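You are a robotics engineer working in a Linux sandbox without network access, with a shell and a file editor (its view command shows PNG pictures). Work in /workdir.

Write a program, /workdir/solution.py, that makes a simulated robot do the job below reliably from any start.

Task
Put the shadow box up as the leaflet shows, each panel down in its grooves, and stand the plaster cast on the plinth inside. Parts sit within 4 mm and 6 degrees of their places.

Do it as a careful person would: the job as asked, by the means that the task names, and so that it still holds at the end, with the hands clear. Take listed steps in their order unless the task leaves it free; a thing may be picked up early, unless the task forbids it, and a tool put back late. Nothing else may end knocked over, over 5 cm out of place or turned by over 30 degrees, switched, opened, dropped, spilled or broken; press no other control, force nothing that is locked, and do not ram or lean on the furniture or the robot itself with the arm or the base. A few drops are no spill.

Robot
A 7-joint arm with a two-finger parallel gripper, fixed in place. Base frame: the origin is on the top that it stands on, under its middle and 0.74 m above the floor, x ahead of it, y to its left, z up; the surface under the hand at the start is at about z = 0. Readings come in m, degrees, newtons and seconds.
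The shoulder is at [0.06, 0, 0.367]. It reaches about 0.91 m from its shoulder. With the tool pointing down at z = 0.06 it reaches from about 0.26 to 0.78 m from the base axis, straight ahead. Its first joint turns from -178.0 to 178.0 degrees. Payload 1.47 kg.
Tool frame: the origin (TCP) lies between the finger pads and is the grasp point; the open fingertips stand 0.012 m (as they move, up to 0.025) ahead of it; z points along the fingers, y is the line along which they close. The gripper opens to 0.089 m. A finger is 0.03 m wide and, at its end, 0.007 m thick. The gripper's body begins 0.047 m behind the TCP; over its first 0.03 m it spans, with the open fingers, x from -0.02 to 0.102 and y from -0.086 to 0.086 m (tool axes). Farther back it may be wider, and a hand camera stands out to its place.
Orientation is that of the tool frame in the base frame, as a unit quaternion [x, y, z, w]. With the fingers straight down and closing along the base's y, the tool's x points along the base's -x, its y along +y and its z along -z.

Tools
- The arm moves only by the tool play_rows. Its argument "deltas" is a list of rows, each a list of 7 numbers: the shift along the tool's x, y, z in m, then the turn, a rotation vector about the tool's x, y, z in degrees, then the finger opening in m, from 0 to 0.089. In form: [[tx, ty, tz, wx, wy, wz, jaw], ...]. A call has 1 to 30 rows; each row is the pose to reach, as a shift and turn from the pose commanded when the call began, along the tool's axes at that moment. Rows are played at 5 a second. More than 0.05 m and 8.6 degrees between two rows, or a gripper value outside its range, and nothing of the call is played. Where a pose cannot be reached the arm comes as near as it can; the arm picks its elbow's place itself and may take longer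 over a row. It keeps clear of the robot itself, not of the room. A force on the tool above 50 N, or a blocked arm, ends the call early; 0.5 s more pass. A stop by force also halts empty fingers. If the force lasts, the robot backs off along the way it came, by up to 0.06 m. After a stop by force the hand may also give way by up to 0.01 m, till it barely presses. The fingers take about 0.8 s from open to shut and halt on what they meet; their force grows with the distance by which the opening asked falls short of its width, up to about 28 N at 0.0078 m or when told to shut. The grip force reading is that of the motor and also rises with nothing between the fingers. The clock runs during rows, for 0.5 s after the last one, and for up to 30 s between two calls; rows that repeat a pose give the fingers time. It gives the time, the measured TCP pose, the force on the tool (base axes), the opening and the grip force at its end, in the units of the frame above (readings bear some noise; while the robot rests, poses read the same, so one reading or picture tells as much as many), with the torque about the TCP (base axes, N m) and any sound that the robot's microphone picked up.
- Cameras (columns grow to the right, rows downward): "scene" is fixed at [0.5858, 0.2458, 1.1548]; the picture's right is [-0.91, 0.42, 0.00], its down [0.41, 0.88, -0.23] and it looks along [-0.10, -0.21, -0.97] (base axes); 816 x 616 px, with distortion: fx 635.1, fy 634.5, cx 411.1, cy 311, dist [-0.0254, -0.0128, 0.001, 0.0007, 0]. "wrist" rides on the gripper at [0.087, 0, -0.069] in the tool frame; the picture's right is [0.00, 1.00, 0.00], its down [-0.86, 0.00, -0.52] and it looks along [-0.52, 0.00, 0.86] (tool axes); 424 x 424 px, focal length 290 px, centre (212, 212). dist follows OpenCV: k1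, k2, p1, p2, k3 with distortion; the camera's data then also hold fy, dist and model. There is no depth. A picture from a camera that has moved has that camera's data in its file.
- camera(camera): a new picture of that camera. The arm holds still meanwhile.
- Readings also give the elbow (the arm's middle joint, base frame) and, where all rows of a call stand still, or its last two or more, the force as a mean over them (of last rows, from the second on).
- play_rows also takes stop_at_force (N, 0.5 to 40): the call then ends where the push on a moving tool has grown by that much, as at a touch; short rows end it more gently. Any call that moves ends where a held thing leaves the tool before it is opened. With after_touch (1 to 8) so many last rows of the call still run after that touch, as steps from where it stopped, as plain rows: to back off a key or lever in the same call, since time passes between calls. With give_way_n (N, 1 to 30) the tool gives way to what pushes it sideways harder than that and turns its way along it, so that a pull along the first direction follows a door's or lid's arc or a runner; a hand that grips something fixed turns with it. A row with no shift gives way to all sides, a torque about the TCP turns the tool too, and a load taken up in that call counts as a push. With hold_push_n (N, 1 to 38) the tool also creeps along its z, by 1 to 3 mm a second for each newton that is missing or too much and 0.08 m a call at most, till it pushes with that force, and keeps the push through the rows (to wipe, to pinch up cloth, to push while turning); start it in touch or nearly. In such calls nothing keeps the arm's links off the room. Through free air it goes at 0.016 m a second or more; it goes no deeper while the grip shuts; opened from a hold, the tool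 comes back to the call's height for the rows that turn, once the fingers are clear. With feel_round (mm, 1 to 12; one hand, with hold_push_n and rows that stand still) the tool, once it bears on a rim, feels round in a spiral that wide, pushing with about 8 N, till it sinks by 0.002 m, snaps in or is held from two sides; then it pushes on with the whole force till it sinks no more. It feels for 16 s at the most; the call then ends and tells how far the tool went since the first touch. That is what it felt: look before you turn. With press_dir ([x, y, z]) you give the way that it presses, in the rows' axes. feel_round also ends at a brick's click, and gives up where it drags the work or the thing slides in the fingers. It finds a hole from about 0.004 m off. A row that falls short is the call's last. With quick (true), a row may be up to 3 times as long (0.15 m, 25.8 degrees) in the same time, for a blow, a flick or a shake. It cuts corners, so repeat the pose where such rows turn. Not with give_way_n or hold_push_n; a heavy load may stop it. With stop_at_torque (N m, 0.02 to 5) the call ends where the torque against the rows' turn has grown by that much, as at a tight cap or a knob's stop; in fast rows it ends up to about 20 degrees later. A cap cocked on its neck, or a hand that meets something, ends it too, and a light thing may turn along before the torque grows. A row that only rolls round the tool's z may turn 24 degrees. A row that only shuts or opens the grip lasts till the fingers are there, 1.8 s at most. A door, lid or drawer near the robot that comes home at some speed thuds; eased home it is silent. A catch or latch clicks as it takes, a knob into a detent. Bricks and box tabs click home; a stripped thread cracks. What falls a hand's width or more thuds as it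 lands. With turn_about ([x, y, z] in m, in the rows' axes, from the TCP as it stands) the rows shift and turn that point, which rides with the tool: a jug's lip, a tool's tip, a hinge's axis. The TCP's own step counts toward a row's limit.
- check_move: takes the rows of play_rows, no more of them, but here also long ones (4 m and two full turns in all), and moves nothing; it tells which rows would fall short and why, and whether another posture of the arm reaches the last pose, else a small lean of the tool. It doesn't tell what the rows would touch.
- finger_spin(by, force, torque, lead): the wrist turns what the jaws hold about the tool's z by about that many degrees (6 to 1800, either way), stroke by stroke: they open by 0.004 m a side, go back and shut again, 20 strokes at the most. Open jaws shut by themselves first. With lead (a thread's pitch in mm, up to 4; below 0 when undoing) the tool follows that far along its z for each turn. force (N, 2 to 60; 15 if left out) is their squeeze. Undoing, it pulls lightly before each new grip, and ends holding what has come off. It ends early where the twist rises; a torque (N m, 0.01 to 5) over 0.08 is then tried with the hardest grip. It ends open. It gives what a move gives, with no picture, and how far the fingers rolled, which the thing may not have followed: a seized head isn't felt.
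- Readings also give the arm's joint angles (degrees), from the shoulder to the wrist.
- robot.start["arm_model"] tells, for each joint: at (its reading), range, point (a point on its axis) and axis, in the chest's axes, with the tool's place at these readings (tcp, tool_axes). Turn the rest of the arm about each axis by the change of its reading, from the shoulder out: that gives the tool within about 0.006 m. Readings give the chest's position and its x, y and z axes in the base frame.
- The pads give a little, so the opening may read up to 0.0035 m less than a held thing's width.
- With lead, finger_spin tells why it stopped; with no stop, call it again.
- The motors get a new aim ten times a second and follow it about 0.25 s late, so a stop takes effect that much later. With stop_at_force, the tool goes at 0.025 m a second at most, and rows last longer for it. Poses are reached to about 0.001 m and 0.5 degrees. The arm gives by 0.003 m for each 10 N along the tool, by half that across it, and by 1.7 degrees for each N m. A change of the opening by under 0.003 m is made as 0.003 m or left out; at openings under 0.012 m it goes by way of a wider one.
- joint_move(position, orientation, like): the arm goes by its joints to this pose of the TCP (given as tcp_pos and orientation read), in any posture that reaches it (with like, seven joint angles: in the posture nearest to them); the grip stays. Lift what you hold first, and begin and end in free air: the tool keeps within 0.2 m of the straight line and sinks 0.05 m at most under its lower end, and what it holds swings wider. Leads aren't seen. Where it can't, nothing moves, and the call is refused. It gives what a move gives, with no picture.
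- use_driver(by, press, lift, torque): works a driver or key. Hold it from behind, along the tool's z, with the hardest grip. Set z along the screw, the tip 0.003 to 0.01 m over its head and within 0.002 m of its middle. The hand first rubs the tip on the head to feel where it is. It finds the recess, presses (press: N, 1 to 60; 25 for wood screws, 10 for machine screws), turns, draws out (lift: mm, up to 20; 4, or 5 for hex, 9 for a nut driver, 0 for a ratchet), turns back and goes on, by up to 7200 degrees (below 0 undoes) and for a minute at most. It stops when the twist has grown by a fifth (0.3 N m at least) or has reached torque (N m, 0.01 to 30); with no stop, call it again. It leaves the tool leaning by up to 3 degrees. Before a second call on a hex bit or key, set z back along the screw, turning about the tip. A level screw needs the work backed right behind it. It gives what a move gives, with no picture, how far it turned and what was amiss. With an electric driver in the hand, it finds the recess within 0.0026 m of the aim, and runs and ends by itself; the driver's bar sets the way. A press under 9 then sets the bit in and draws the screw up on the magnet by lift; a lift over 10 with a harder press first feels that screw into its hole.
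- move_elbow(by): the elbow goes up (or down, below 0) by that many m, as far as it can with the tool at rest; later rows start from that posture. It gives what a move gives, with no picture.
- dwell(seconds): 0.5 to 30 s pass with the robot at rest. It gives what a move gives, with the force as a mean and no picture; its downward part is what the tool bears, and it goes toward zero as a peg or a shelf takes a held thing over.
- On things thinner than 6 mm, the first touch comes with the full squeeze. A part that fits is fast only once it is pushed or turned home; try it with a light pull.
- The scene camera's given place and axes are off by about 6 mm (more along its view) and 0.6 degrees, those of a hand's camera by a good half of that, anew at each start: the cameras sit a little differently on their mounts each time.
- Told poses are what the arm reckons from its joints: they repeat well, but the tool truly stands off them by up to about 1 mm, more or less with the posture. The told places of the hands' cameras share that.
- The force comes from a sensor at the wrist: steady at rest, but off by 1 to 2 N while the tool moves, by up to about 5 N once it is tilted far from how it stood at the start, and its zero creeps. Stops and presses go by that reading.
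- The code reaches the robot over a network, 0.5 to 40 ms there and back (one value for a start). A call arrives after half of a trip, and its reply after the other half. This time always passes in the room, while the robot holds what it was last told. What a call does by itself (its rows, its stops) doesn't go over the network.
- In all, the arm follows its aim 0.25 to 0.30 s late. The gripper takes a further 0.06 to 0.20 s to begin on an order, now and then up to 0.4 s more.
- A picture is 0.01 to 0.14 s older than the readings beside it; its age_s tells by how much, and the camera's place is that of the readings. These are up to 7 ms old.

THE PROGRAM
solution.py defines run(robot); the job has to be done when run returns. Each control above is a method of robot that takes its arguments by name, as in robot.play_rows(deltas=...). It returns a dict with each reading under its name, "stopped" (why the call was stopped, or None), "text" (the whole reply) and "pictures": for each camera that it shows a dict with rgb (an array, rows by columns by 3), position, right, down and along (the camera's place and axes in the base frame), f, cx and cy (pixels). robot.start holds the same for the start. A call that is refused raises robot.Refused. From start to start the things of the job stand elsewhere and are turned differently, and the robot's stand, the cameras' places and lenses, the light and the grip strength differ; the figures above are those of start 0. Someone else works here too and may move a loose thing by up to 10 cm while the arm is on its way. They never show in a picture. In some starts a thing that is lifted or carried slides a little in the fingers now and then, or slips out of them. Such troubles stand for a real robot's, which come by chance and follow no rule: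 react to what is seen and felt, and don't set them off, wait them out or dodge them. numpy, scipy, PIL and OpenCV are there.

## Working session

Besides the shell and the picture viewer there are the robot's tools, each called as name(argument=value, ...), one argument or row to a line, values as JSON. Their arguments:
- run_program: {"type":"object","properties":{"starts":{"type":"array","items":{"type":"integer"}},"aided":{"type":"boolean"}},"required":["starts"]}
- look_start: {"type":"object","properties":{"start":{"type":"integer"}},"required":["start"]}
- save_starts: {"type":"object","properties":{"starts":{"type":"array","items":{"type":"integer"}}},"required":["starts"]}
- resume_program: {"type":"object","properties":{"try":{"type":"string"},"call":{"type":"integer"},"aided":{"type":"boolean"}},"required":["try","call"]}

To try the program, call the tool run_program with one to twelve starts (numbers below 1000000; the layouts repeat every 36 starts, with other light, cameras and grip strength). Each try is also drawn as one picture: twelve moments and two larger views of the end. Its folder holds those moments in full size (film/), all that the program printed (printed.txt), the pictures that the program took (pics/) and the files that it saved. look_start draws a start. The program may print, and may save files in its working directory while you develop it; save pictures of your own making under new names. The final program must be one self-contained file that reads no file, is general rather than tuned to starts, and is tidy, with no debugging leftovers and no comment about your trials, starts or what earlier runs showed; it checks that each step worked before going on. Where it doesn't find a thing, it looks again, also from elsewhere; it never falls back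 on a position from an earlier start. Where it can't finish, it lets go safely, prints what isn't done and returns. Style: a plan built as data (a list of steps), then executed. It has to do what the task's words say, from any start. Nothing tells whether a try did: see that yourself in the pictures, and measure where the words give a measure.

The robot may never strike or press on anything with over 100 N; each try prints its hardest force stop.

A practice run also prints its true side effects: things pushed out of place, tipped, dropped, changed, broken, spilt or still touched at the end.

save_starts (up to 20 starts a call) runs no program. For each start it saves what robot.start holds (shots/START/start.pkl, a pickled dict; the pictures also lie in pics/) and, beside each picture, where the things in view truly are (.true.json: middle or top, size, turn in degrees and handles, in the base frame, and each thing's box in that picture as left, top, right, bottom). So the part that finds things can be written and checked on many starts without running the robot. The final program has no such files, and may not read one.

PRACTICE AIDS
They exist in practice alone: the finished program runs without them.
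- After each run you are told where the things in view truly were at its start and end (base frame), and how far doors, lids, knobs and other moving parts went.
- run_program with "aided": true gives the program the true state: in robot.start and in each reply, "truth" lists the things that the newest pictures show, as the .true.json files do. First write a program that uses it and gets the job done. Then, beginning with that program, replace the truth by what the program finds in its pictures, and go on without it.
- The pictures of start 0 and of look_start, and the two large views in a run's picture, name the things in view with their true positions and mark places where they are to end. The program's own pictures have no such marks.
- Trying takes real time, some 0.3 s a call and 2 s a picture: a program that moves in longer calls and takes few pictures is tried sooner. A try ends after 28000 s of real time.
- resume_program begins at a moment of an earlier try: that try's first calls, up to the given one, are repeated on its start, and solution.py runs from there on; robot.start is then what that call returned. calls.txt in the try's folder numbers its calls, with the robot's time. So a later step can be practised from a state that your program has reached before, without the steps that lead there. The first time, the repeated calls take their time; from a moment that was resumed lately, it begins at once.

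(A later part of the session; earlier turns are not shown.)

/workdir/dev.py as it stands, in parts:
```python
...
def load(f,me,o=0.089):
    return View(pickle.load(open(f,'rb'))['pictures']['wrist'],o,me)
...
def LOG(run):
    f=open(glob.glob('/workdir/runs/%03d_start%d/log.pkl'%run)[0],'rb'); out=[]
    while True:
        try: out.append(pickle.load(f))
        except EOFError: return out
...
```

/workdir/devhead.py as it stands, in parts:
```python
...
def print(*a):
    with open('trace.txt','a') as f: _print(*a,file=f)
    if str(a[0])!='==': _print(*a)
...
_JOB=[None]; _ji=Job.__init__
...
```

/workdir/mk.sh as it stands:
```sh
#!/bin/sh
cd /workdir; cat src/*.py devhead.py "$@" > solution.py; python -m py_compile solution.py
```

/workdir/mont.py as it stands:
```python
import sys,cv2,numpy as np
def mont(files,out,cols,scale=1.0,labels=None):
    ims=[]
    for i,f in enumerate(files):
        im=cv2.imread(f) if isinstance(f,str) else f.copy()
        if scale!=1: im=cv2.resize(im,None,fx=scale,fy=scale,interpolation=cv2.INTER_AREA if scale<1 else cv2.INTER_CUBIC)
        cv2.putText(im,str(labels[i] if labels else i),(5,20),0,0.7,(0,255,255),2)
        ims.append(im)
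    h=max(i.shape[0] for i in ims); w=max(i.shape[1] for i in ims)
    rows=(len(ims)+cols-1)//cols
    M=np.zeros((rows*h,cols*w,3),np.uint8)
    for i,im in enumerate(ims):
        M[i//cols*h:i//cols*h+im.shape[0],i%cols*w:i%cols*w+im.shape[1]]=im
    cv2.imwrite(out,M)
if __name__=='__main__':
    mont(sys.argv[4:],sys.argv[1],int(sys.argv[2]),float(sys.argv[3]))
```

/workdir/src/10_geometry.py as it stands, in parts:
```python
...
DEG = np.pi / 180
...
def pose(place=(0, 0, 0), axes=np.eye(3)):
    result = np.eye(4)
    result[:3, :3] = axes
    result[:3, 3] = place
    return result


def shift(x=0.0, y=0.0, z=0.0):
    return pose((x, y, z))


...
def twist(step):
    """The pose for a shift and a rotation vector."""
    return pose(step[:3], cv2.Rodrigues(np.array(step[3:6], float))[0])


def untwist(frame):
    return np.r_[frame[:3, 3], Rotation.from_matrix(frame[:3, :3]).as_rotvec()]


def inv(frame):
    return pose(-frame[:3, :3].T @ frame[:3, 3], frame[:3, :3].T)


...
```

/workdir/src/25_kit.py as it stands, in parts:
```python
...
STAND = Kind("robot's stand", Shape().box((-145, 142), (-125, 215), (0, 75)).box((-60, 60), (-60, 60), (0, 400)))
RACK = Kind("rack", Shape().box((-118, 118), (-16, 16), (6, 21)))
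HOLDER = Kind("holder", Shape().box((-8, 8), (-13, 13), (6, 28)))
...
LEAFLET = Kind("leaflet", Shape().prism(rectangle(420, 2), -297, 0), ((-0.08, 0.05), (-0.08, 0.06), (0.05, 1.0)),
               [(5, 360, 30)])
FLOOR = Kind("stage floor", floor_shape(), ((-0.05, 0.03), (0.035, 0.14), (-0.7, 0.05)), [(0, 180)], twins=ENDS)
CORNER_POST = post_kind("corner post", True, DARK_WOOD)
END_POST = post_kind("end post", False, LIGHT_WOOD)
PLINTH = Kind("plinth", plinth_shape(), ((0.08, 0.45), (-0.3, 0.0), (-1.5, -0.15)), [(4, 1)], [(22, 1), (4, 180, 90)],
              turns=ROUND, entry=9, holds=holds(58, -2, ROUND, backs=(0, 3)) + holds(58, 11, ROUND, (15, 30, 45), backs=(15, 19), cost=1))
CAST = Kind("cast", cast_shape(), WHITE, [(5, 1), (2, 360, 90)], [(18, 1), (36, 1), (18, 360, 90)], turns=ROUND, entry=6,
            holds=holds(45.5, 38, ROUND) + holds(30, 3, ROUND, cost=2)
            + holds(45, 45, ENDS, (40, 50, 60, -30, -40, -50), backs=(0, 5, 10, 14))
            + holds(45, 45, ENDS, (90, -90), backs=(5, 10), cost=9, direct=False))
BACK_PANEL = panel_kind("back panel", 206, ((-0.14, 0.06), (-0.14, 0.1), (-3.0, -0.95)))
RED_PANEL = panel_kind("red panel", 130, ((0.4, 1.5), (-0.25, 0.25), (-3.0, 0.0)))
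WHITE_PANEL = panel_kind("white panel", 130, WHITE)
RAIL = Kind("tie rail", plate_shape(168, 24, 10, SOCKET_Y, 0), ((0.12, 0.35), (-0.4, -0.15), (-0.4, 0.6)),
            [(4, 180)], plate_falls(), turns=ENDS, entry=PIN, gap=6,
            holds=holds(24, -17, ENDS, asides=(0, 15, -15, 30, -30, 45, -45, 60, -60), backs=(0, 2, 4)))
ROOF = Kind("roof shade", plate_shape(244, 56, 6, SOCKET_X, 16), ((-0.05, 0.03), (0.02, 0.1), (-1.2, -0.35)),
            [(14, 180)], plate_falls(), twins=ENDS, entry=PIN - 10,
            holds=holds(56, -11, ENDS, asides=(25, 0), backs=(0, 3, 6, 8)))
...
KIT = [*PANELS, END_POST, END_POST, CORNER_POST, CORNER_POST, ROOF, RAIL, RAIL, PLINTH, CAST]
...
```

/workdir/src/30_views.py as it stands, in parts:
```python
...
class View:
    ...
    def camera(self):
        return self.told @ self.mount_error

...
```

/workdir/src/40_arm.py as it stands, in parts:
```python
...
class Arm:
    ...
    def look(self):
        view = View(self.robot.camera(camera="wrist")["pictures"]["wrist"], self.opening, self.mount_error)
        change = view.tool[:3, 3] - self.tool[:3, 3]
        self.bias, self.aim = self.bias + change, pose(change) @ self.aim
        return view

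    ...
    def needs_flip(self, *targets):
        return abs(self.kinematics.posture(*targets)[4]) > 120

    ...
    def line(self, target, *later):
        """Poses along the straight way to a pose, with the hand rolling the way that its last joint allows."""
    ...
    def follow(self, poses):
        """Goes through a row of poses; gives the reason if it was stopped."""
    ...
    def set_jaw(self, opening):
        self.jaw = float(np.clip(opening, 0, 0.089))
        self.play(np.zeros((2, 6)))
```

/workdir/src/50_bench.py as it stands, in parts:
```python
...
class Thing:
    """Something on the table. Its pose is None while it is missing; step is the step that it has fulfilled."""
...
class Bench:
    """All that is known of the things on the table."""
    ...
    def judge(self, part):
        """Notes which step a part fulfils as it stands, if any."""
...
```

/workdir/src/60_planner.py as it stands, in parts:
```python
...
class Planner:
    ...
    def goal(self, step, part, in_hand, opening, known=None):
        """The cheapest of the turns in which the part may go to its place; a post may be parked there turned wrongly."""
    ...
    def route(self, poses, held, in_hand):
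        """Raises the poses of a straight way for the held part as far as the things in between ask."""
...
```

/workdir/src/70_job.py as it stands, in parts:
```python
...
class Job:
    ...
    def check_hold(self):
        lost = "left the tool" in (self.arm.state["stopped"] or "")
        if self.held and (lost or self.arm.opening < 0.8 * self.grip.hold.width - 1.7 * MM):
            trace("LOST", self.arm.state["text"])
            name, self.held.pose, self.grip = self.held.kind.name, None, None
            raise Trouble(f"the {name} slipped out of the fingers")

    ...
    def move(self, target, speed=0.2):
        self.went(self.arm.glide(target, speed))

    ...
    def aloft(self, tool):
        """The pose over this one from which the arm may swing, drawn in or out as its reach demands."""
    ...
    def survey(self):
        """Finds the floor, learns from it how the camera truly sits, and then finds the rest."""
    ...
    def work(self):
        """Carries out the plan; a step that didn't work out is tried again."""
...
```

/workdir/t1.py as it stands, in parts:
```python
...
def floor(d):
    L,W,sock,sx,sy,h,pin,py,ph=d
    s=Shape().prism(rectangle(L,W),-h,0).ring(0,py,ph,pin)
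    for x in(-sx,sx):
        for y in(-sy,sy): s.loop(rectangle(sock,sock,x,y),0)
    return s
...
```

View /workdir/tmp/m.png

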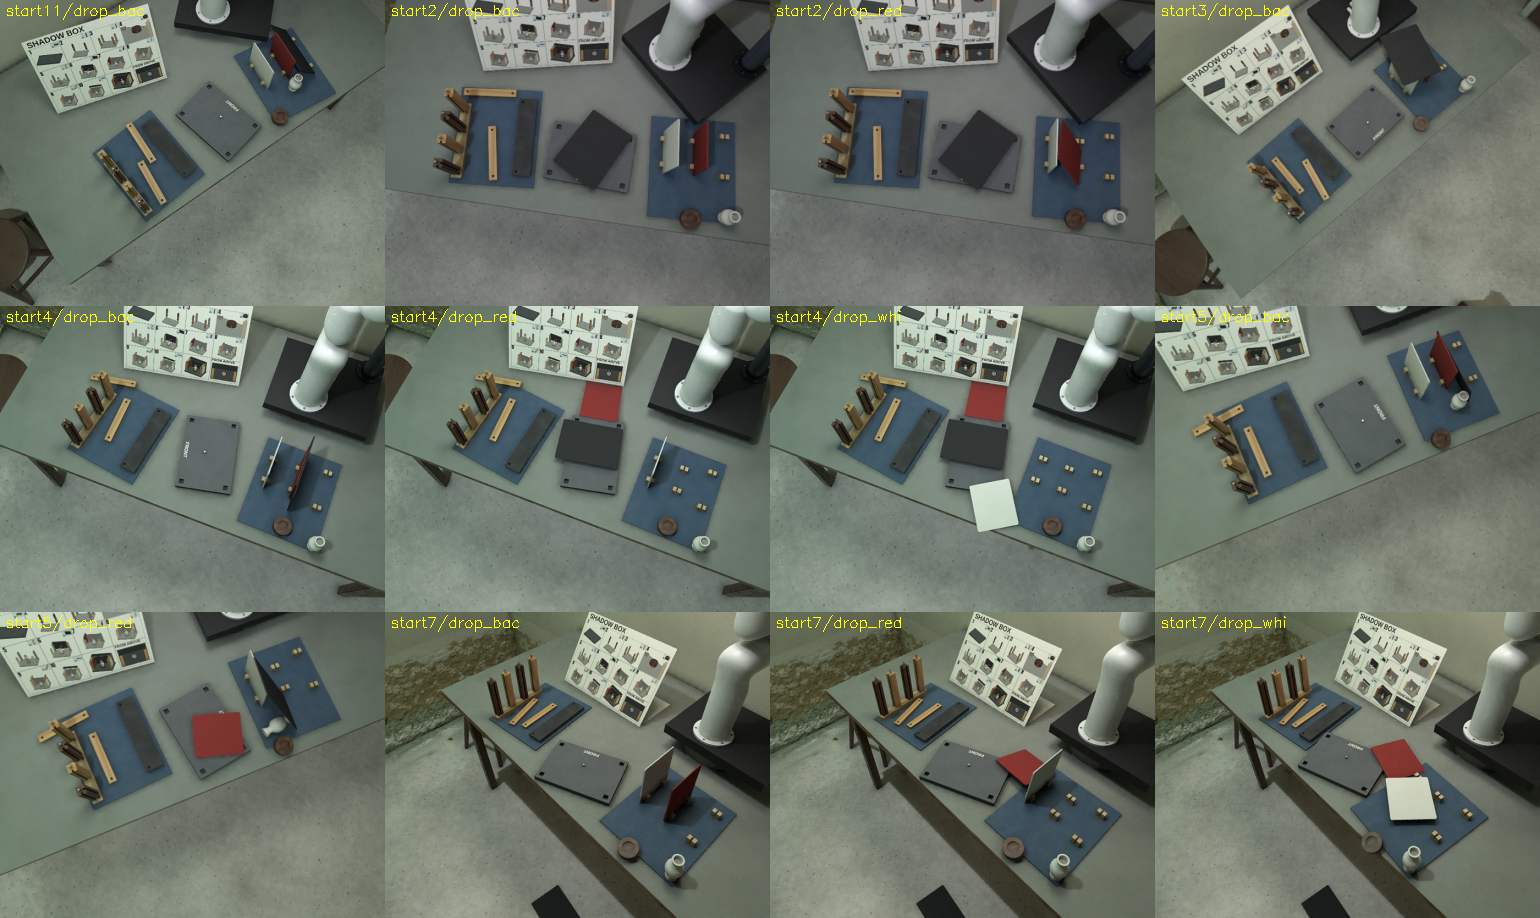

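```bash
cd /workdir; cat > drops.py <<'E'

import time
_R=np.random.default_rng(int(time.time()))
_D=[0]; _S=[0]
def snap(job,tag):
    pic=job.arm.robot.camera(camera='scene'); _S[0]+=1
    cv2.imwrite('s%02d_%s.png'%(_S[0],tag),np.asarray(pic['pictures']['scene']['rgb'])[...,::-1])
    pickle.dump(pic.get('truth'),open('s%02d.pkl'%_S[0],'wb'))
_seat=Job.seat
def _drop_seat(job,step):
    if DROPS.get(step.name,0)<=0: return _seat(job,step)
    DROPS[step.name]-=1; arm,p=job.arm,job.held; _TRIES[0]=0
    _,place=job.planner.goal(step,p,job.in_hand,job.grip.opening)
    tg=shift(z=step.kind.entry+0.038)@job.bench.floor.pose@place@inv(job.in_hand)
    if arm.needs_flip(tg): return _seat(job,step)
    rows,last=[],arm.aim
    for target in job.planner.route(arm.line(tg),p,job.in_hand):
        st=untwist(inv(last)@target); c=int(max(np.linalg.norm(st[:3])/0.035,np.linalg.norm(st[3:])/(7.5*DEG)))+1
        rows+=[last@twist(st*s) for s in np.linspace(0,1,c+1)[1:]]; last=target
    n=int(_R.integers(0,len(rows))); k=max(0,n-15)
    if k: arm.follow(rows[:k])
    steps=[untwist(inv(arm.aim)@r) for r in rows[k:n+3]]; w=job.grip.hold.width+0.008
    arm.state=arm.robot.play_rows(deltas=[[*map(float,s[:3]),*np.degrees(s[3:]).tolist(),0.0 if i+k<n else w] for i,s in enumerate(steps)]); arm.aim=arm.tool
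    arm.set_jaw(w); arm.set_jaw(0); print('DROP',step.name,n,len(rows),arm.opening)
    job.check_hold(); _seat(job,step)
Job.seat=_drop_seat
_TRIES=[0]; _tackle=Job.tackle; _LAST=[None]
class Enough(Exception): pass
def _t(job,step):
    if step is not _LAST[0]: _TRIES[0]=0
    _LAST[0]=step; _TRIES[0]+=1
    if _TRIES[0]>LIMIT or step.name==STOP: raise Enough()
    _tackle(job,step)
Job.tackle=_t
_review=Bench.review
def _rv(b,views,spots):
    _review(b,views,spots); snap(_JOB[0],'review')
Bench.review=_rv
KN={k.name:k for k in (FLOOR,CORNER_POST,END_POST,PLINTH,CAST,BACK_PANEL,RED_PANEL,WHITE_PANEL,RAIL,ROOF,STAND,RACK,HOLDER,LEAFLET)}
def run(robot):
    job=Job(robot); b=job.bench
    if RESUME:
        d=pickle.load(open('/workdir/runs/%s/v%03d.pkl'%RESUME,'rb')); b.parts=[]; b.fixtures=[]; b.grey=d['grey']; b.boards=d['boards']; job.arm.mount_error[:]=d['me']
        for n,T,s,h in d['parts']:
            k=KN[n]
            if k is FLOOR: b.floor.pose=T
            elif k is LEAFLET: b.leaflet.pose=T
            elif k in KIT: b.parts.append(Thing(k,None if h else T))
            else: b.fixtures.append(Thing(k,T))
        for p in b.parts: b.judge(p)
        for k in set(KIT): b.parts+=[Thing(k) for _ in range(KIT.count(k)-sum(p.kind is k for p in b.parts))]
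        b.parts.sort(key=lambda p:KIT.index(p.kind)); job.arm.look()
    else: job.survey()
    try: job.work()
    except Enough: print('enough at',_LAST[0].name)
    job.move(job.aloft(shift(z=0.04)@job.arm.aim))
E
cat > cfg.sh <<'E'
#!/bin/sh
# cfg.sh "DROPS dict" RESUME STOP LIMIT
cd /workdir; printf "\nDROPS=$1\nRESUME=${2:-None}\nSTOP='${3:-none}'\nLIMIT=${4:-5}\n" > tmp/cfg.py; ./mk.sh drops.py tmp/cfg.py
E
chmod +x cfg.sh; ./cfg.sh "{'back right post':1,'front left post':1,'back panel':2,'red panel':2,'white panel':2}" None "left tie rail"
```

```text
(no output)
```

run_program(
  starts=[38,43,47],
  aided=true,
)

```text
start 38: the program ran to its end; ended at 915 s after 548 calls; force stops 1, the hardest at 76 N; side effects: stage back is still touched; picture: runs/028_start38/film.png
truly, at the start (base frame, m): stage floor middle [0.431, 0.097, 0.014], turned 133.0 degrees; corner post middle [0.78, -0.105, 0.099], turned 140.0 degrees; corner post middle [0.696, -0.204, 0.099], turned 140.0 degrees; end post middle [0.738, -0.155, 0.099], turned 140.0 degrees; end post middle [0.653, -0.254, 0.099], turned 140.0 degrees; back panel middle [0.111, 0.341, 0.083], turned -132.0 degrees; side panel middle [0.178, 0.281, 0.083], turned -132.0 degrees; side panel middle [0.245, 0.221, 0.083], turned -132.0 degrees; tie rail middle [0.561, -0.256, 0.011], turned -39.0 degrees; tie rail middle [0.662, -0.089, 0.011], turned 58.0 degrees; roof shade middle [0.555, -0.071, 0.017], turned -130.0 degrees; turning plinth middle [0.311, 0.421, 0.017], turned -15.0 degrees; plaster cast middle [0.229, 0.477, 0.052], turned 86.0 degrees; parts board middle [0.203, 0.312, 0.014], turned 138.0 degrees
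truly, at the end (base frame, m): stage floor middle [0.431, 0.097, 0.014], turned 133.0 degrees; corner post middle [0.303, 0.129, 0.096], turned 133.0 degrees; corner post middle [0.452, -0.033, 0.096], turned 133.0 degrees; end post middle [0.409, 0.227, 0.096], turned 43.0 degrees; end post middle [0.558, 0.065, 0.096], turned -47.0 degrees; back panel middle [0.273, 0.0, 0.305], turned 140.0 degrees; side panel middle [0.18, 0.28, 0.082], turned -132.0 degrees; side panel middle [0.247, 0.22, 0.082], turned -132.0 degrees; tie rail middle [0.561, -0.256, 0.011], turned -39.0 degrees; tie rail middle [0.663, -0.089, 0.011], turned 57.0 degrees; roof shade middle [0.558, -0.067, 0.017], turned -130.0 degrees; turning plinth middle [0.44, 0.105, 0.029], turned -3.0 degrees; plaster cast middle [0.44, 0.105, 0.08], turned -144.0 degrees; leaflet middle [0.308, -0.301, 0.133], turned 147.0 degrees
DROP back right post 16 24 0.0
back right post: the corner post slipped out of the fingers
DROP front left post 14 29 0.006
front left post: the end post slipped out of the fingers
front right post: the arm was stopped: stopped in row 9: the force on the tool passed its limit at 76 N (the readings are from after the stop); the commanded pose is now the measured one
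DROP back panel 5 25 0.0
back panel: the back panel slipped out of the fingers
DROP back panel 11 22 0.0
back panel: the back panel slipped out of the fingers
back panel: the back panel doesn't go into its place
back panel: the back panel doesn't go into its place
back panel: the back panel doesn't go into its place
back panel: the back panel doesn't go into its place
enough at back panel

start 43: the program ran to its end; ended at 248 s after 124 calls; force stops 0; side effects: pressed on wallx+ with the arm or base; picture: runs/028_start43/film.png
truly, at the start (base frame, m): stage floor middle [0.422, -0.228, 0.014], turned -67.0 degrees; corner post middle [0.47, -0.644, 0.099], turned 97.0 degrees; corner post middle [0.341, -0.659, 0.099], turned 97.0 degrees; end post middle [0.406, -0.652, 0.099], turned 97.0 degrees; end post middle [0.277, -0.667, 0.099], turned 97.0 degrees; back panel middle [0.315, 0.158, 0.083], turned 180.0 degrees; side panel middle [0.315, 0.068, 0.083], turned 180.0 degrees; side panel middle [0.315, -0.022, 0.083], turned 180.0 degrees; tie rail middle [0.387, -0.598, 0.011], turned 20.0 degrees; tie rail middle [0.357, -0.538, 0.011], turned -173.0 degrees; roof shade middle [0.328, -0.465, 0.017], turned -173.0 degrees; turning plinth middle [0.519, 0.059, 0.016], turned -29.0 degrees; plaster cast middle [0.49, 0.179, 0.052], turned -123.0 degrees; leaflet middle [0.029, -0.452, 0.133], turned 91.0 degrees; parts board middle [0.339, -0.555, 0.011], turned 97.0 degrees
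truly, at the end (base frame, m): stage floor middle [0.422, -0.228, 0.014], turned -67.0 degrees; corner post middle [0.24, -0.295, 0.012], turned -149.0 degrees; corner post middle [0.445, -0.099, 0.096], turned -68.0 degrees; end post middle [0.406, -0.652, 0.099], turned 97.0 degrees; end post middle [0.277, -0.667, 0.099], turned 97.0 degrees; back panel middle [0.315, 0.158, 0.083], turned 180.0 degrees; side panel middle [0.315, 0.068, 0.083], turned 180.0 degrees; side panel middle [0.315, -0.022, 0.083], turned 180.0 degrees; tie rail middle [0.387, -0.598, 0.011], turned 20.0 degrees; tie rail middle [0.357, -0.539, 0.011], turned -173.0 degrees; roof shade middle [0.328, -0.468, 0.017], turned -172.0 degrees; turning plinth middle [0.519, 0.059, 0.016], turned -29.0 degrees; plaster cast middle [0.49, 0.179, 0.052], turned -123.0 degrees; leaflet middle [0.03, -0.479, 0.133], turned 93.0 degrees; parts board middle [0.339, -0.555, 0.011], turned 97.0 degrees
DROP back right post 2 18 0.0
back right post: the corner post slipped out of the fingers
back right post: the arm was stopped: stopped in row 8: the arm was blocked (forearm on something outside); the commanded pose is now the measured one
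back right post: the arm was stopped: stopped in row 8: the arm was blocked (forearm on something outside); the commanded pose is now the measured one
enough at back right post

start 47: the program ran to its end; ended at 242 s after 131 calls; force stops 0; side effects: none; picture: runs/028_start47/film.png
truly, at the start (base frame, m): stage floor middle [0.449, 0.089, 0.014], turned -123.0 degrees; corner post middle [0.806, -0.102, 0.099], turned 140.0 degrees; corner post middle [0.722, -0.201, 0.099], turned 140.0 degrees; end post middle [0.764, -0.152, 0.099], turned 140.0 degrees; end post middle [0.681, -0.251, 0.099], turned 140.0 degrees; back panel middle [0.135, 0.348, 0.083], turned -142.0 degrees; side panel middle [0.191, 0.278, 0.083], turned -142.0 degrees; side panel middle [0.247, 0.207, 0.083], turned -142.0 degrees; tie rail middle [0.713, -0.099, 0.011], turned 41.0 degrees; tie rail middle [0.58, -0.167, 0.011], turned 44.0 degrees; roof shade middle [0.58, -0.069, 0.017], turned -130.0 degrees; turning plinth middle [0.399, 0.305, 0.017], turned 57.0 degrees; plaster cast middle [0.273, 0.34, 0.052], turned -56.0 degrees; leaflet middle [0.337, -0.355, 0.133], turned 120.0 degrees; parts board middle [0.649, -0.127, 0.011], turned 140.0 degrees
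truly, at the end (base frame, m): stage floor middle [0.449, 0.089, 0.014], turned -123.0 degrees; corner post middle [0.431, -0.175, 0.012], turned -176.0 degrees; corner post middle [0.569, 0.142, 0.096], turned -123.0 degrees; end post middle [0.766, -0.152, 0.099], turned 140.0 degrees; end post middle [0.683, -0.251, 0.099], turned 140.0 degrees; back panel middle [0.135, 0.348, 0.083], turned -142.0 degrees; side panel middle [0.191, 0.278, 0.083], turned -142.0 degrees; side panel middle [0.247, 0.207, 0.083], turned -142.0 degrees; tie rail middle [0.715, -0.1, 0.011], turned 41.0 degrees; tie rail middle [0.582, -0.167, 0.011], turned 44.0 degrees; roof shade middle [0.584, -0.059, 0.017], turned -134.0 degrees; turning plinth middle [0.399, 0.305, 0.017], turned 57.0 degrees; plaster cast middle [0.273, 0.34, 0.052], turned -56.0 degrees; leaflet middle [0.333, -0.357, 0.133], turned 120.0 degrees; parts board middle [0.651, -0.127, 0.011], turned 140.0 degrees
DROP back right post 3 23 0.0
back right post: the corner post slipped out of the fingers
back right post: the arm was stopped: stopped in row 8: the arm was blocked (forearm on something outside); the commanded pose is now the measured one
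back right post: the fingers met something on their way to the corner post
enough at back right post
```

```bash
cd /workdir; for s in 43 47; do echo "#### $s"; sed -n '/DROP/,$p' runs/028_start$s/trace.txt | grep -v review | cut -c1-190; done; python - <<'E'
import cv2,glob,numpy as np
ims=[]
for f in sorted(glob.glob('runs/028_*/s*_review.png')):
    im=cv2.imread(f); im=cv2.resize(im[60:616,60:760],None,fx=0.55,fy=0.55,interpolation=cv2.INTER_AREA); cv2.putText(im,f[9:-4],(5,15),0,0.5,(0,255,255),1); ims.append(im)
while len(ims)%4: ims.append(0*ims[0])
cv2.imwrite('tmp/m.png',np.vstack([np.hstack(ims[i:i+4]) for i in range(0,len(ims),4)]))
E
```

```text
#### 43
DROP back right post 2 18 0.0
  t118 v18 LOST: time_s: 118.5; tcp_pos: [0.4827, -0.5588, 0.1939]; orientation: [0.927, 0.276, 0.245, -0.074]; force: [0.2, -0.1, 0.1]; mean force: [0.14, -0.08, 0.13]; wrist_torque: [0.01,
back right post: the corner post slipped out of the fingers
== back right post
  t126 v21 find: corner post 0.4892 [ 469.16 -592.06 34.41 88.86 15.99 18.65]
  t126 v21    fit: share 0.80 sup 131 [ 412.43 -450.76 34.51 23.72 -112.92 -118.69]
== back right post
  t126 v21 choose: 13.4027 [ 0. 15. -80. 69.28 69.28 -69.28] 0.0400 False
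  t135 v22 still: share 0.73 sup 167 [-1.1 -0.58 -1.05 0.08 -0.08 0.02]
  t135 v22 pick: share 0.70 sup 286 [ -0.34 -0.86 -0.87 -0.31 -0.25 -87.11]
  t135 v22 choose: 13.8277 [-15. 0. -80. 0. 90. 0.] 0.0400 False
  t140 v23 still: share 0.75 sup 177 [-0.1 0.02 0.21 0.03 -0.07 -0.07]
  t140 v23 pick: share 0.71 sup 465 [-0.09 0.01 0.16 0.02 -0.06 -0.02]
  t147 v23 grip: 0.0241 [-0.2, 0.1, 0.0]
  t148 v23 berth: 3.4974 [ 271.26 -251.32 11.9 -46.72 80.93 46.72] 193
  t158 v23 set down: [-0.5   1.14 -0.47]
== back right post
  t161 v23 choose: 12.0152 [-15. 0. -80. 127.28 0. 127.28] 0.0400 False
  t169 v24 still: share 0.73 sup 141 [-0.18 1.47 -1.59 0.14 -0.11 0.01]
  t169 v24 pick: share 0.73 sup 144 [-1.2 1.45 -1.6 -0.31 -0.55 90.09]
  t169 v24 choose: 12.0388 [ 0. 15. -80. 69.28 -69.28 69.28] 0.0400 False
  t173 v25 still: share 0.77 sup 154 [ 0.32 -0.32 0.95 0.35 -0.03 0.01]
  t173 v25 pick: share 0.70 sup 295 [ 0.28 -0.55 1.02 0.47 0.43 -89.64]
back right post: the arm was stopped: stopped in row 8: the arm was blocked (forearm on something outside); the commanded pose is now the measured one
== back right post
  t182 v25 choose: 12.0141 [-15. 0. -80. 127.28 0. 127.28] 0.0400 False
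  t191 v26 still: share 0.72 sup 147 [-0.06 0.39 0.36 0.03 0.01 0. ]
  t191 v26 pick: share 0.74 sup 140 [-0.47 0.45 -0.48 -0.42 -0.42 90.23]
  t191 v26 choose: 12.0375 [ 0. 15. -80. 69.28 -69.28 69.28] 0.0400 False
  t194 v27 still: share 0.77 sup 146 [-0.24 -0.17 0.15 0.29 0.02 -0.02]
  t194 v27 pick: share 0.71 sup 301 [ -0.2 -0.27 0.92 0.51 0.5 -90.2 ]
back right post: the arm was stopped: stopped in row 8: the arm was blocked (forearm on something outside); the commanded pose is now the measured one
== back right post
  t199 v27 choose: 12.0092 [-15. 0. -80. 127.28 0. 127.28] 0.0400 False
  t207 v28 still: share 0.72 sup 147 [-0.04 0.36 0.72 0.03 -0.15 -0.01]
  t207 v28 pick: share 0.69 sup 168 [ 1.15 0.58 -150.05 179.97 1.82 0.37]
  t207 v28 choose: 12.0210 [-15. 0. -80. 127.28 0. 127.28] 0.0400 False
  t215 v29 still: share 0.77 sup 139 [-0.05 0.62 0.51 -0.27 0.02 0.02]
  t215 v29 pick: share 0.76 sup 160 [ 0.53 -0.21 -149.92 179.81 -1.81 0.45]
  t215 v29 choose: 12.0071 [-15. 0. -80. 127.28 0. 127.28] 0.0400 False
  t224 v30 still: share 0.74 sup 142 [-0.22 0.13 -0.5 0.13 -0.16 -0.01]
  t224 v30 pick: share 0.75 sup 141 [-1.23 -0.02 0.65 0.17 -0.12 -0.79]
  t227 v31 still: share 0.76 sup 145 [ 0.17 -0.82 -0.59 0.05 0.15 -0.05]
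  t227 v31 pick: share 0.56 sup 289 [-0.07 -0.82 -0.43 0.14 0.01 -0.49]
  t233 v31 grip: 0.0241 [0.2, -0.2, 0.1]
  t235 v31 berth: 1.2901 [ 277.3 -355.23 11.9 46.72 80.93 -46.72] 210
  t244 v31 set down: [0.31 0.04 0.62]
== back right post
enough at back right post
#### 47
DROP back right post 3 23 0.0
  t114 v18 LOST: time_s: 113.7; tcp_pos: [0.7588, -0.0958, 0.3135]; orientation: [0.886, 0.423, 0.172, -0.082]; force: [-0.1, -0.1, 0.1]; mean force: [-0.23, -0.17, -0.21]; wrist_torque: [0.
back right post: the corner post slipped out of the fingers
== back right post
  t121 v21 find: corner post 0.9132 [787.8 -64.81 19.19 86.41 41.77 54.25]
  t121 v21    fit: share 0.78 sup 266 [657.05 8.2 32.11 -17.52 -87.53 -27.84]
== back right post
  t121 v21 choose: 11.5102 [ 11.31 -0. -18.69 -0. -135. -0. ] 0.0400 True
  t130 v22 still: share 0.57 sup 128 [ 0.34 0.22 -0.32 0.13 0.12 0.27]
  t130 v22 pick: share 0.74 sup 368 [ 0.67 -0.65 -0.21 0.34 0.45 95.24]
  t130 v22 choose: 7.9558 [ -0. -11.31 -18.69 -100.84 -100.84 -41.77] 0.0400 True
  t134 v23 still: share 0.58 sup 90 [-0.07 -0.44 -0.26 -0.23 -0.11 0.14]
  t134 v23 pick: share 0.72 sup 433 [ -0.06 -0.53 0.45 -0.21 -0.14 -89.4 ]
back right post: the arm was stopped: stopped in row 8: the arm was blocked (forearm on something outside); the commanded pose is now the measured one
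== back right post
  t138 v23 choose: 11.2795 [ 11.31 -0. -18.69 -0. -135. -0. ] 0.0400 True
  t150 v24 still: share 0.76 sup 108 [-0.71 11.57 0.72 -4.87 -0.38 0.19]
  t150 v24 pick: share 0.60 sup 373 [-1.6 -0.21 -0.28 -0.51 -0.41 90.06]
  t150 v24 choose: 8.2450 [ -0. -11.31 -18.69 -100.84 -100.84 -41.77] 0.0400 True
  t155 v25 still: share 0.61 sup 105 [12.12 -0.31 -0.33 0.01 4.87 0.31]
  t155 v25 pick: share 0.53 sup 450 [ 0.15 -0.13 0.03 -0. 0.06 -0.37]
  t161 v25 met: [ 0.06  0.22 15.95] [-0.8, 0.8, 1.0]
back right post: the fingers met something on their way to the corner post
== back right post
  t163 v25 choose: 8.5519 [ -0. -11.31 -18.69 -100.84 100.84 41.77] 0.0400 True
  t171 v26 still: share 0.69 sup 256 [ 9.29 0.27 -2.12 -0.17 7.48 -0.16]
  t171 v26 pick: share 0.53 sup 475 [ -10.01 1.68 -149.31 -0.23 -172.54 -1.98]
  t171 v26 choose: 12.0210 [ -0. -15. -80. -69.28 -69.28 -69.28] 0.0400 False
  t178 v27 still: share 0.67 sup 254 [-0.28 -0.15 1.68 0.17 0.08 0.01]
  t178 v27 pick: share 0.53 sup 470 [-0.52 -0.34 1.46 0.4 0.08 1.21]
  t182 v28 still: share 0.60 sup 274 [ 0.02 -0.07 -0.2 -0.09 -0.06 -0. ]
  t182 v28 pick: share 0.55 sup 745 [-0.09 -0.51 -0.15 0.08 -0.05 0.36]
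  t189 v28 grip: 0.0241 [-0.8, 0.1, 0.3]
  t191 v28 berth: 2.5808 [ 447.36 -221.62 11.9 -29.58 110.4 -110.4 ] 68
  t199 v28 set down: [-0.74  0.57 -0.69]
== back right post
  t202 v28 choose: 7.8283 [ -0. -20.78 -18. -90.73 -90.73 -52.38] 0.0400 True
  t206 v29 still: share 0.65 sup 183 [ 0.53 -0.65 3.14 0.25 -0.05 0.01]
  t206 v29 pick: share 0.70 sup 189 [ 0.94 4.05 -140.17 -2.64 -179.86 -5.21]
  t206 v29 choose: 12.1041 [ -0. -15. -80. -69.28 -69.28 -69.28] 0.0400 False
  t214 v30 still: share 0.72 sup 267 [ 0.07 -0.28 -4.95 0.38 -0.13 -0.02]
  t214 v30 pick: share 0.76 sup 271 [ 0.45 -4.48 -6.76 2.12 1.97 -92.09]
  t214 v30 choose: 12.0172 [ 15. -0. -80. -0. -90. -0.] 0.0400 False
  t218 v31 still: share 0.76 sup 275 [ 0.2 0.01 -1.2 -0.03 0.15 -0.04]
  t218 v31 pick: share 0.75 sup 546 [ 0.86 0.17 -1. -0.03 0.59 -0.8 ]
  t225 v31 grip: 0.0241 [-0.6, 0.0, 0.3]
  t226 v31 berth: 3.2205 [ 444.78 -249.99 11.9 76.58 -64.26 76.58] 78
  t238 v31 set down: [0.68 0.29 1.05]
== back right post
enough at back right post
```

View /workdir/tmp/m.png

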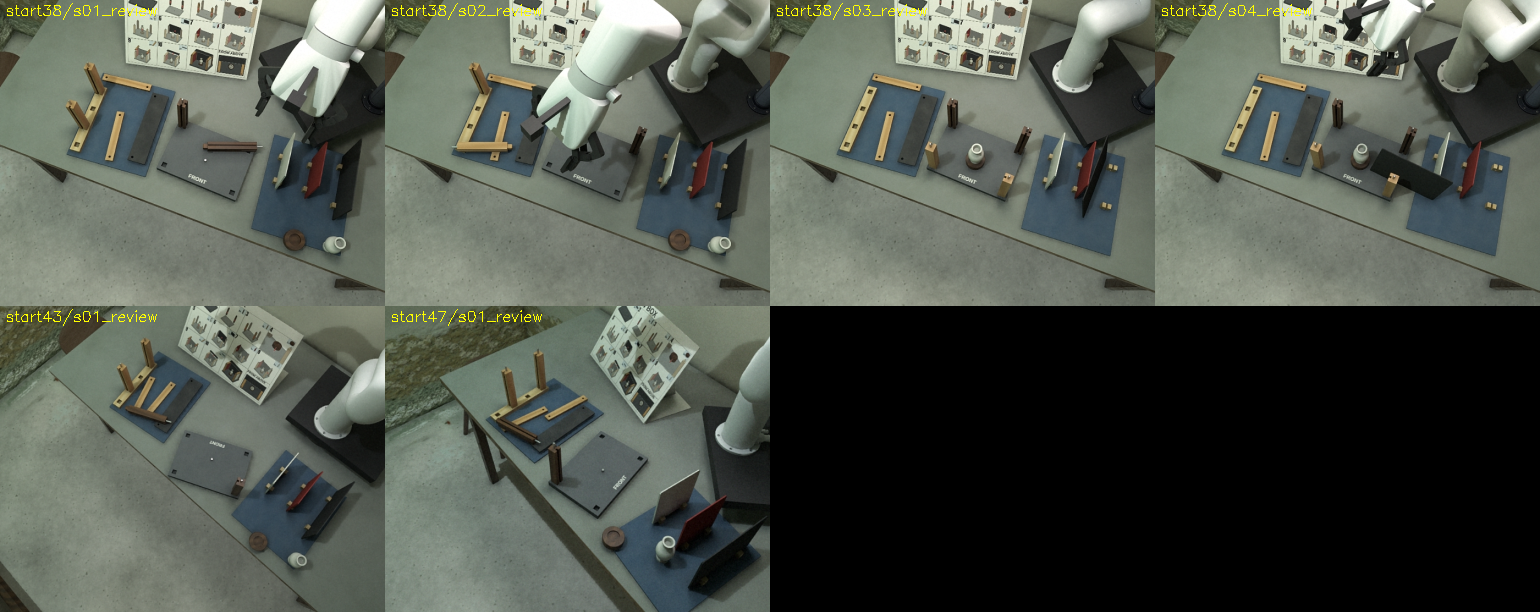

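```bash
cd /workdir; sed -n '/DROP/,$p' runs/028_start38/trace.txt | grep -v "review\|TRUTH\|built\|still\|down:\|held" | cut -c1-170 | head -120; python - <<'E'
from dev import *
for r in ((28,43),(28,47),(28,38)):
  L=LOG(r)
  for i,l in enumerate(L):
    if l[2]['stopped'] and ('blocked' in l[2]['stopped'] or 'limit' in l[2]['stopped']):
        for n2,k2,x2 in L[i-1:i+1]:
            print(r,n2,x2['time_s'],np.array(x2['tcp_pos']),Rotation.from_quat(x2['orientation']).as_matrix()[:,2],np.array(x2['joint angles']).round(),x2['opening'],str(x2['stopped'])[:20],np.array(k2['deltas'][-1]) if 'deltas' in k2 else '')
E
```

```text
DROP back right post 16 24 0.0
  t115 v18 LOST: time_s: 115.0; tcp_pos: [0.3898, 0.0854, 0.1945]; orientation: [0.961, -0.253, 0.105, 0.026]; force: [-0.2, 0.3, -0.3]; mean force: [-0.18, 0.29, -0.34];
back right post: the corner post slipped out of the fingers
== back right post
  t121 v21 find: corner post 1.0431 [413.78 66.06 33.6 78.55 50.62 50.08]
  t121 v21    fit: share 0.82 sup 246 [278.59 129.04 30.29 -19.32 -88.71 -18.8 ]
== back right post
  t121 v21 choose: 13.4778 [ 15. -0. -80. -0. -90. -0.] 0.0400 False
  t130 v22 pick: share 0.68 sup 503 [ 1.1 1. 0.39 -0.06 0.82 -0.4 ]
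  t133 v23 pick: share 0.63 sup 757 [ 0.23 0.19 -0.07 0.07 0.16 -0.15]
  t140 v23 grip: 0.0240 [-0.3, 0.5, 0.4]
  t142 v23 berth: 3.0279 [ 399.2 -161.19 11.9 104.09 -37.89 104.09] 118
== back right post
  t158 v23 choose: 7.5911 [ 14.14 0. -15.86 166.3 -0. -68.88] 0.0400 True
  t166 v24 pick: share 0.80 sup 266 [ 4.54 1.4 0.43 0.26 2.07 -0.22]
  t169 v25 pick: share 0.82 sup 528 [-0.11 -0.05 0.03 -0.04 0.22 -0.05]
  t174 v25 grip: 0.0240 [0.0, -0.3, 0.3]
  t180 v26 slid: share 0.83 sup 223 [-3.6 0.47 4.12 0.46 2.13 0.43] 97 95
  t180 v26 WIDER: share 0.00 sup 0 [ 0. 0. 0. 0. -0. 0.]
  t190 v27 check: share 0.86 sup 248 [ 0.98 -0.19 -0.06 0.2 0.1 -0.32]
== front left post
  t190 v27 choose: 0.1747 [ 0. 0. -20. 180. 0. 0.] 0.0400 True
  t196 v28 pick: share 0.93 sup 79 [-1.01 0.39 0.55 0.23 -0.26 -0.07]
  t198 v29 pick: share 0.89 sup 195 [ 0.13 0.18 0.15 -0.02 0.19 -0.02]
  t204 v29 grip: 0.0240 [-0.4, 0.3, 0.2]
DROP front left post 14 29 0.006
  t211 v29 LOST: time_s: 211.2; tcp_pos: [0.6318, -0.0266, 0.1958]; orientation: [0.969, 0.249, 0.004, 0.004]; force: [0.5, -0.5, 3.2]; mean force: [0.27, -0.15, 2.82]; w
front left post: the end post slipped out of the fingers
== front left post
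  t218 v32 find: end post 1.9337 [790.96 -94.16 34.67 77.53 52.37 53.94]
  t218 v32    fit: share 0.80 sup 188 [789.95 -96.89 32.59 76.02 50.8 52.68]
== front left post
  t218 v32 choose: 0.0010 [ 0. 0. -20. 180. 0. 0.] 0.0400 True
  t226 v33 pick: share 0.94 sup 80 [ 0.13 -0.92 2.62 0.75 -0.24 -176.97]
  t226 v33 choose: 0.0013 [ 0. 0. -20. 127.28 127.28 0. ] 0.0400 True
  t231 v34 pick: share 0.92 sup 80 [-0.21 -0.79 0.21 0.18 -0.41 0.06]
  t233 v35 pick: share 0.87 sup 195 [-0.11 0.29 0.51 0.05 0.04 -0.18]
  t239 v35 grip: 0.0240 [-0.2, 0.5, 0.0]
  t246 v36 slid: share 0.86 sup 93 [ 0.02 0.06 0.01 -0.02 -0.44 0.93] 43 42
  t256 v37 check: share 0.87 sup 87 [ 0.42 0.41 0.27 -0.14 0.08 0.13]
== front right post
  t256 v37 choose: 12.5947 [ 0. 15. -50. 69.28 -69.28 69.28] 0.0400 False
  t262 v38 pick: share 0.83 sup 343 [-0.22 -0.13 0.15 0.51 -0.01 -0.22]
  t266 v39 pick: share 0.84 sup 504 [-0.04 0.86 0.03 -0.18 0.01 -0.1 ]
  t273 v39 grip: 0.0240 [-0.1, 0.6, 0.2]
  t275 v39 berth: 3.0940 [ 390.55 -131.95 11.9 87.75 23.51 23.51] 110
== front right post
  t288 v39 choose: 8.3976 [ 0. 16.97 -13.03 100.84 100.84 -41.77] 0.0400 True
  t296 v40 pick: share 0.89 sup 158 [-0.23 -0.77 0.21 0.32 0.21 -0.02]
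  t296 v40 choose: 9.3925 [ 0. 19.8 -10.2 100.84 100.84 -41.77] 0.0400 True
  t299 v41 pick: share 0.83 sup 302 [ 0.21 -0.18 -0.1 0.01 -0.01 -90.08]
front right post: the arm was stopped: stopped in row 9: the force on the tool passed its limit at 76 N (the readings are from after the stop); the commanded pose is now 
== front right post
  t302 v41 choose: 8.0551 [-20.78 0. -18. 155.88 0. 90. ] 0.0400 True
  t309 v42 pick: share 0.92 sup 120 [-1.15 -0.5 -0.12 -0.18 -0.26 89.8 ]
  t309 v42 choose: 8.4008 [ 0. 16.97 -13.03 100.84 100.84 -41.77] 0.0400 True
  t318 v43 pick: share 0.89 sup 157 [ 0.47 -0.84 0.7 0.22 0.06 0.08]
  t318 v43 choose: 9.3906 [ 0. 19.8 -10.2 100.84 100.84 -41.77] 0.0400 True
  t321 v44 pick: share 0.88 sup 305 [ 0.1 -1.09 -0.35 0.45 -0.01 0.02]
  t327 v44 grip: 0.0240 [0.4, -0.3, -0.4]
  t334 v45 slid: share 0.90 sup 116 [ 1.72 0.46 -1.25 0.63 -0.89 0.12] 59 59
  t343 v46 check: share 0.84 sup 146 [ 1.03 -0.19 -0.07 -0.38 0.08 0.16]
== plinth
  t343 v46 choose: 0.6698 [ 0. 0. 2. 180. 0. 0.] 0.0740 True
  t349 v47 pick: share 0.78 sup 159 [ 0.54 -0.04 0.7 -0.38 -1.32 -0.14]
  t351 v48 pick: share 0.75 sup 328 [-0.12 -0.2 -0.16 0.23 -0.06 0. ]
  t356 v48 grip: 0.0571 [-0.1, 0.7, 0.1]
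  t364 v49 slid: share 0.70 sup 159 [ 0.19 0.29 -0.11 0.19 -0.08 -1.85] 48 47
  t373 v50 check: share 0.82 sup 160 [0.79 0.11 0.22 0.11 0.05 0. ]
== plaster cast
  t373 v50 choose: 0.0310 [ 0. 0. -38. 180. 0. 0.] 0.0615 True
  t378 v51 pick: share 0.90 sup 105 [ 1.24 -3.66 0.76 3.49 1.42 -0.5 ]
  t380 v52 pick: share 0.87 sup 247 [ 0.17 -0.19 0.21 0.16 0.01 -0. ]
  t386 v52 grip: 0.0456 [0.1, 0.7, 0.1]
  t394 v53 slid: share 0.82 sup 158 [ 0.34 0.22 -0.5 -0.11 -0.29 0.59] 66 66
  t394 v53 plinth: share 0.72 sup 90 [-0.33 -0.59]
  t403 v54 check: share 0.86 sup 114 [-0.06 0.1 0.07 0.25 0.11 0. ]
== back panel
  t403 v54 choose: 0.0411 [ 48. 0. -30. 180. 0. 0.] 0.0280 True
  t409 v55 pick: share 0.62 sup 156 [ 0.34 -0.08 0.01 -0.16 0.04 -0.15]
  t411 v56 pick: share 0.60 sup 336 [ 0.27 0.17 -0.01 0.21 0.02 -0.04]
  t417 v56 grip: 0.0040 [-0.4, 0.5, -0.1]
DROP back panel 5 25 0.0
  t423 v56 LOST: time_s: 422.9; tcp_pos: [0.1971, 0.3028, 0.3081]; orientation: [0.968, 0.252, -0.005, -0.011]; force: [-0.3, 0.6, -0.2]; mean force: [-0.28, 0.61, -0.2];
back panel: the back panel slipped out of the fingers
== back panel
  t428 v59 find: back panel 1.3532 [169.98 288.5 144.41 16.47 4.99 38.97]
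  t428 v59    fit: share 0.80 sup 212 [173.23 288.98 147.87 17.05 5.95 38.51]
== back panel
  t428 v59 choose: 11.0478 [ 85. 0. -20. 180. 0. 0.] 0.0280 False
  t437 v60 pick: share 0.79 sup 360 [ 0.18 -2.74 0.81 1.19 0.2 -0.11]
  t440 v61 pick: share 0.72 sup 496 [ 0.14 0.19 0.37 -0.05 -0.03 0.03]
  t445 v61 grip: 0.0040 [-0.2, 0.1, -0.1]
  t447 v61 berth: 0.9192 [297.26 395.18 155. 0. 0. -40. ] 128
  t460 v61 shifted: 0.0040
DROP back panel 11 22 0.0
  t467 v61 LOST: time_s: 467.2; tcp_pos: [0.3762, 0.1667, 0.3386]; orientation: [0.927, -0.375, -0.002, 0.002]; force: [-0.1, 0.5, -0.3]; mean force: [-0.11, 0.52, -0.28]
back panel: the back panel slipped out of the fingers
== back panel
  t473 v64 find: back panel 1.3906 [334.18 222.07 169.29 -11.01 -3.43 130.84]
  t473 v64    fit: share 0.78 sup 158 [333.79 218.51 163.3 -10.81 -6.22 130.67]
== back panel
  t473 v64 choose: 3.6807 [-48. 0. -30. 0. 180. 0.] 0.0090 True
  t484 v65 pick: share 0.75 sup 328 [ 0.34 -0.12 0.45 -0.04 0.16 0.31]
  t486 v66 pick: share 0.76 sup 503 [ 0.2 0.23 -0.08 -0.12 0.09 -0.08]
  t492 v66 grip: 0.0040 [0.3, 0.6, -0.3]
  t497 v67 slid: share 0.86 sup 131 [-0.02 0.27 -0.42 0.12 0.12 -0.14] 60 59
  t506 v68 slid: share 0.87 sup 130 [-0.04 -0.02 1.29 -0.04 -0.19 0.01] 61 56
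  t514 v69 slid: share 0.89 sup 129 [-0.04 -0.03 1.16 0.01 -0.3 0.03] 63 57
  t522 v70 slid: share 0.88 sup 126 [-0.07 -0.05 -0.77 -0.02 0.19 0.04] 61 59
  t522 v70 SLID: True [-0. 0.24 -0.05 0.06 -0.73 -0.14]
  t522 v70 berth: 1.3261 [319.07 -60.79 149. 0. 0. 120. ] 162
  t537 v70 shifted: 0.0040
  t542 v71 slid: share 0.86 sup 135 [-0.96 0.24 0.68 0.08 3.79 -0.14] 62 55
  t542 v71 SLID: True [-1.04 0.27 0. 0.06 2.87 -0.16]
  t542 v71 berth: 1.2951 [319. -61.5 149. 0. 0. 120. ] 162
  t555 v71 shifted: 0.0040
  t560 v72 slid: share 0.87 sup 130 [ 5.24 0.24 -0.25 0.09 -0.23 -0.14] 62 61
  t569 v73 slid: share 0.88 sup 128 [ 0.31 0. 2.02 -0.04 -0.62 -0.02] 62 53
back panel: the back panel doesn't go into its place
(28, 43) play_rows 172.7 [ 0.23 -0.32  0.09] [ 0.01  0.01 -1.  ] [ -59.   12.   -4.  150.    5.   18. -126.] 0.0403 None [-0.   -0.    0.04 -0.   -0.   -0.    0.04]
(28, 43) play_rows 181.8 [ 0.19 -0.32  0.06] [ 0.55 -0.33 -0.76] [-147.   55.   46.  166.   -7.  -33. -171.] 0.0403 stopped in row 8: th [  0.    -0.08   0.08 -89.88  -0.47  -0.43   0.04]
(28, 43) play_rows 194.1 [ 0.23 -0.32  0.09] [ 0.01  0.01 -1.  ] [ -58.   12.   -4.  150.    5.   18. -127.] 0.0403 None [-0.    0.    0.04 -0.   -0.    0.    0.04]
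(28, 43) play_rows 198.7 [ 0.2  -0.31  0.06] [ 0.57 -0.32 -0.75] [-146.   54.   44.  167.  -12.  -34. -169.] 0.0403 stopped in row 8: th [  0.    -0.08   0.08 -89.84  -0.51  -0.5    0.04]
(28, 47) play_rows 134.4 [0.65 0.01 0.08] [ 0.59 -0.33 -0.73] [  16.   40.  -14.  112. -112.   17.  -35.] 0.0396 None [ 0.03 -0.    0.05 -0.   -0.   -0.    0.04]
(28, 47) play_rows 138.2 [ 0.63 -0.    0.05] [ 0.83  0.09 -0.55] [ -70.   78.   58.  121. -174.   36.  -23.] 0.0396 stopped in row 8: th [  0.03  -0.04   0.03 -64.06  -0.18  63.81   0.04]
(28, 38) play_rows 298.9 [ 0.4  -0.15  0.06] [-0.36  0.62 -0.7 ] [ -37.   42.    3.  109.   17.   71. -166.] 0.0404 None [-0.03 -0.    0.06 -0.    0.    0.    0.04]
(28, 38) play_rows 302.3 [ 0.43 -0.13  0.05] [-0.78  0.35 -0.52] [ -19.   62.   -4.   78.    5.   98. -125.] 0.0355 stopped in row 9: th [-0.03  0.05  0.03 63.56  0.01 63.58  0.04]
```

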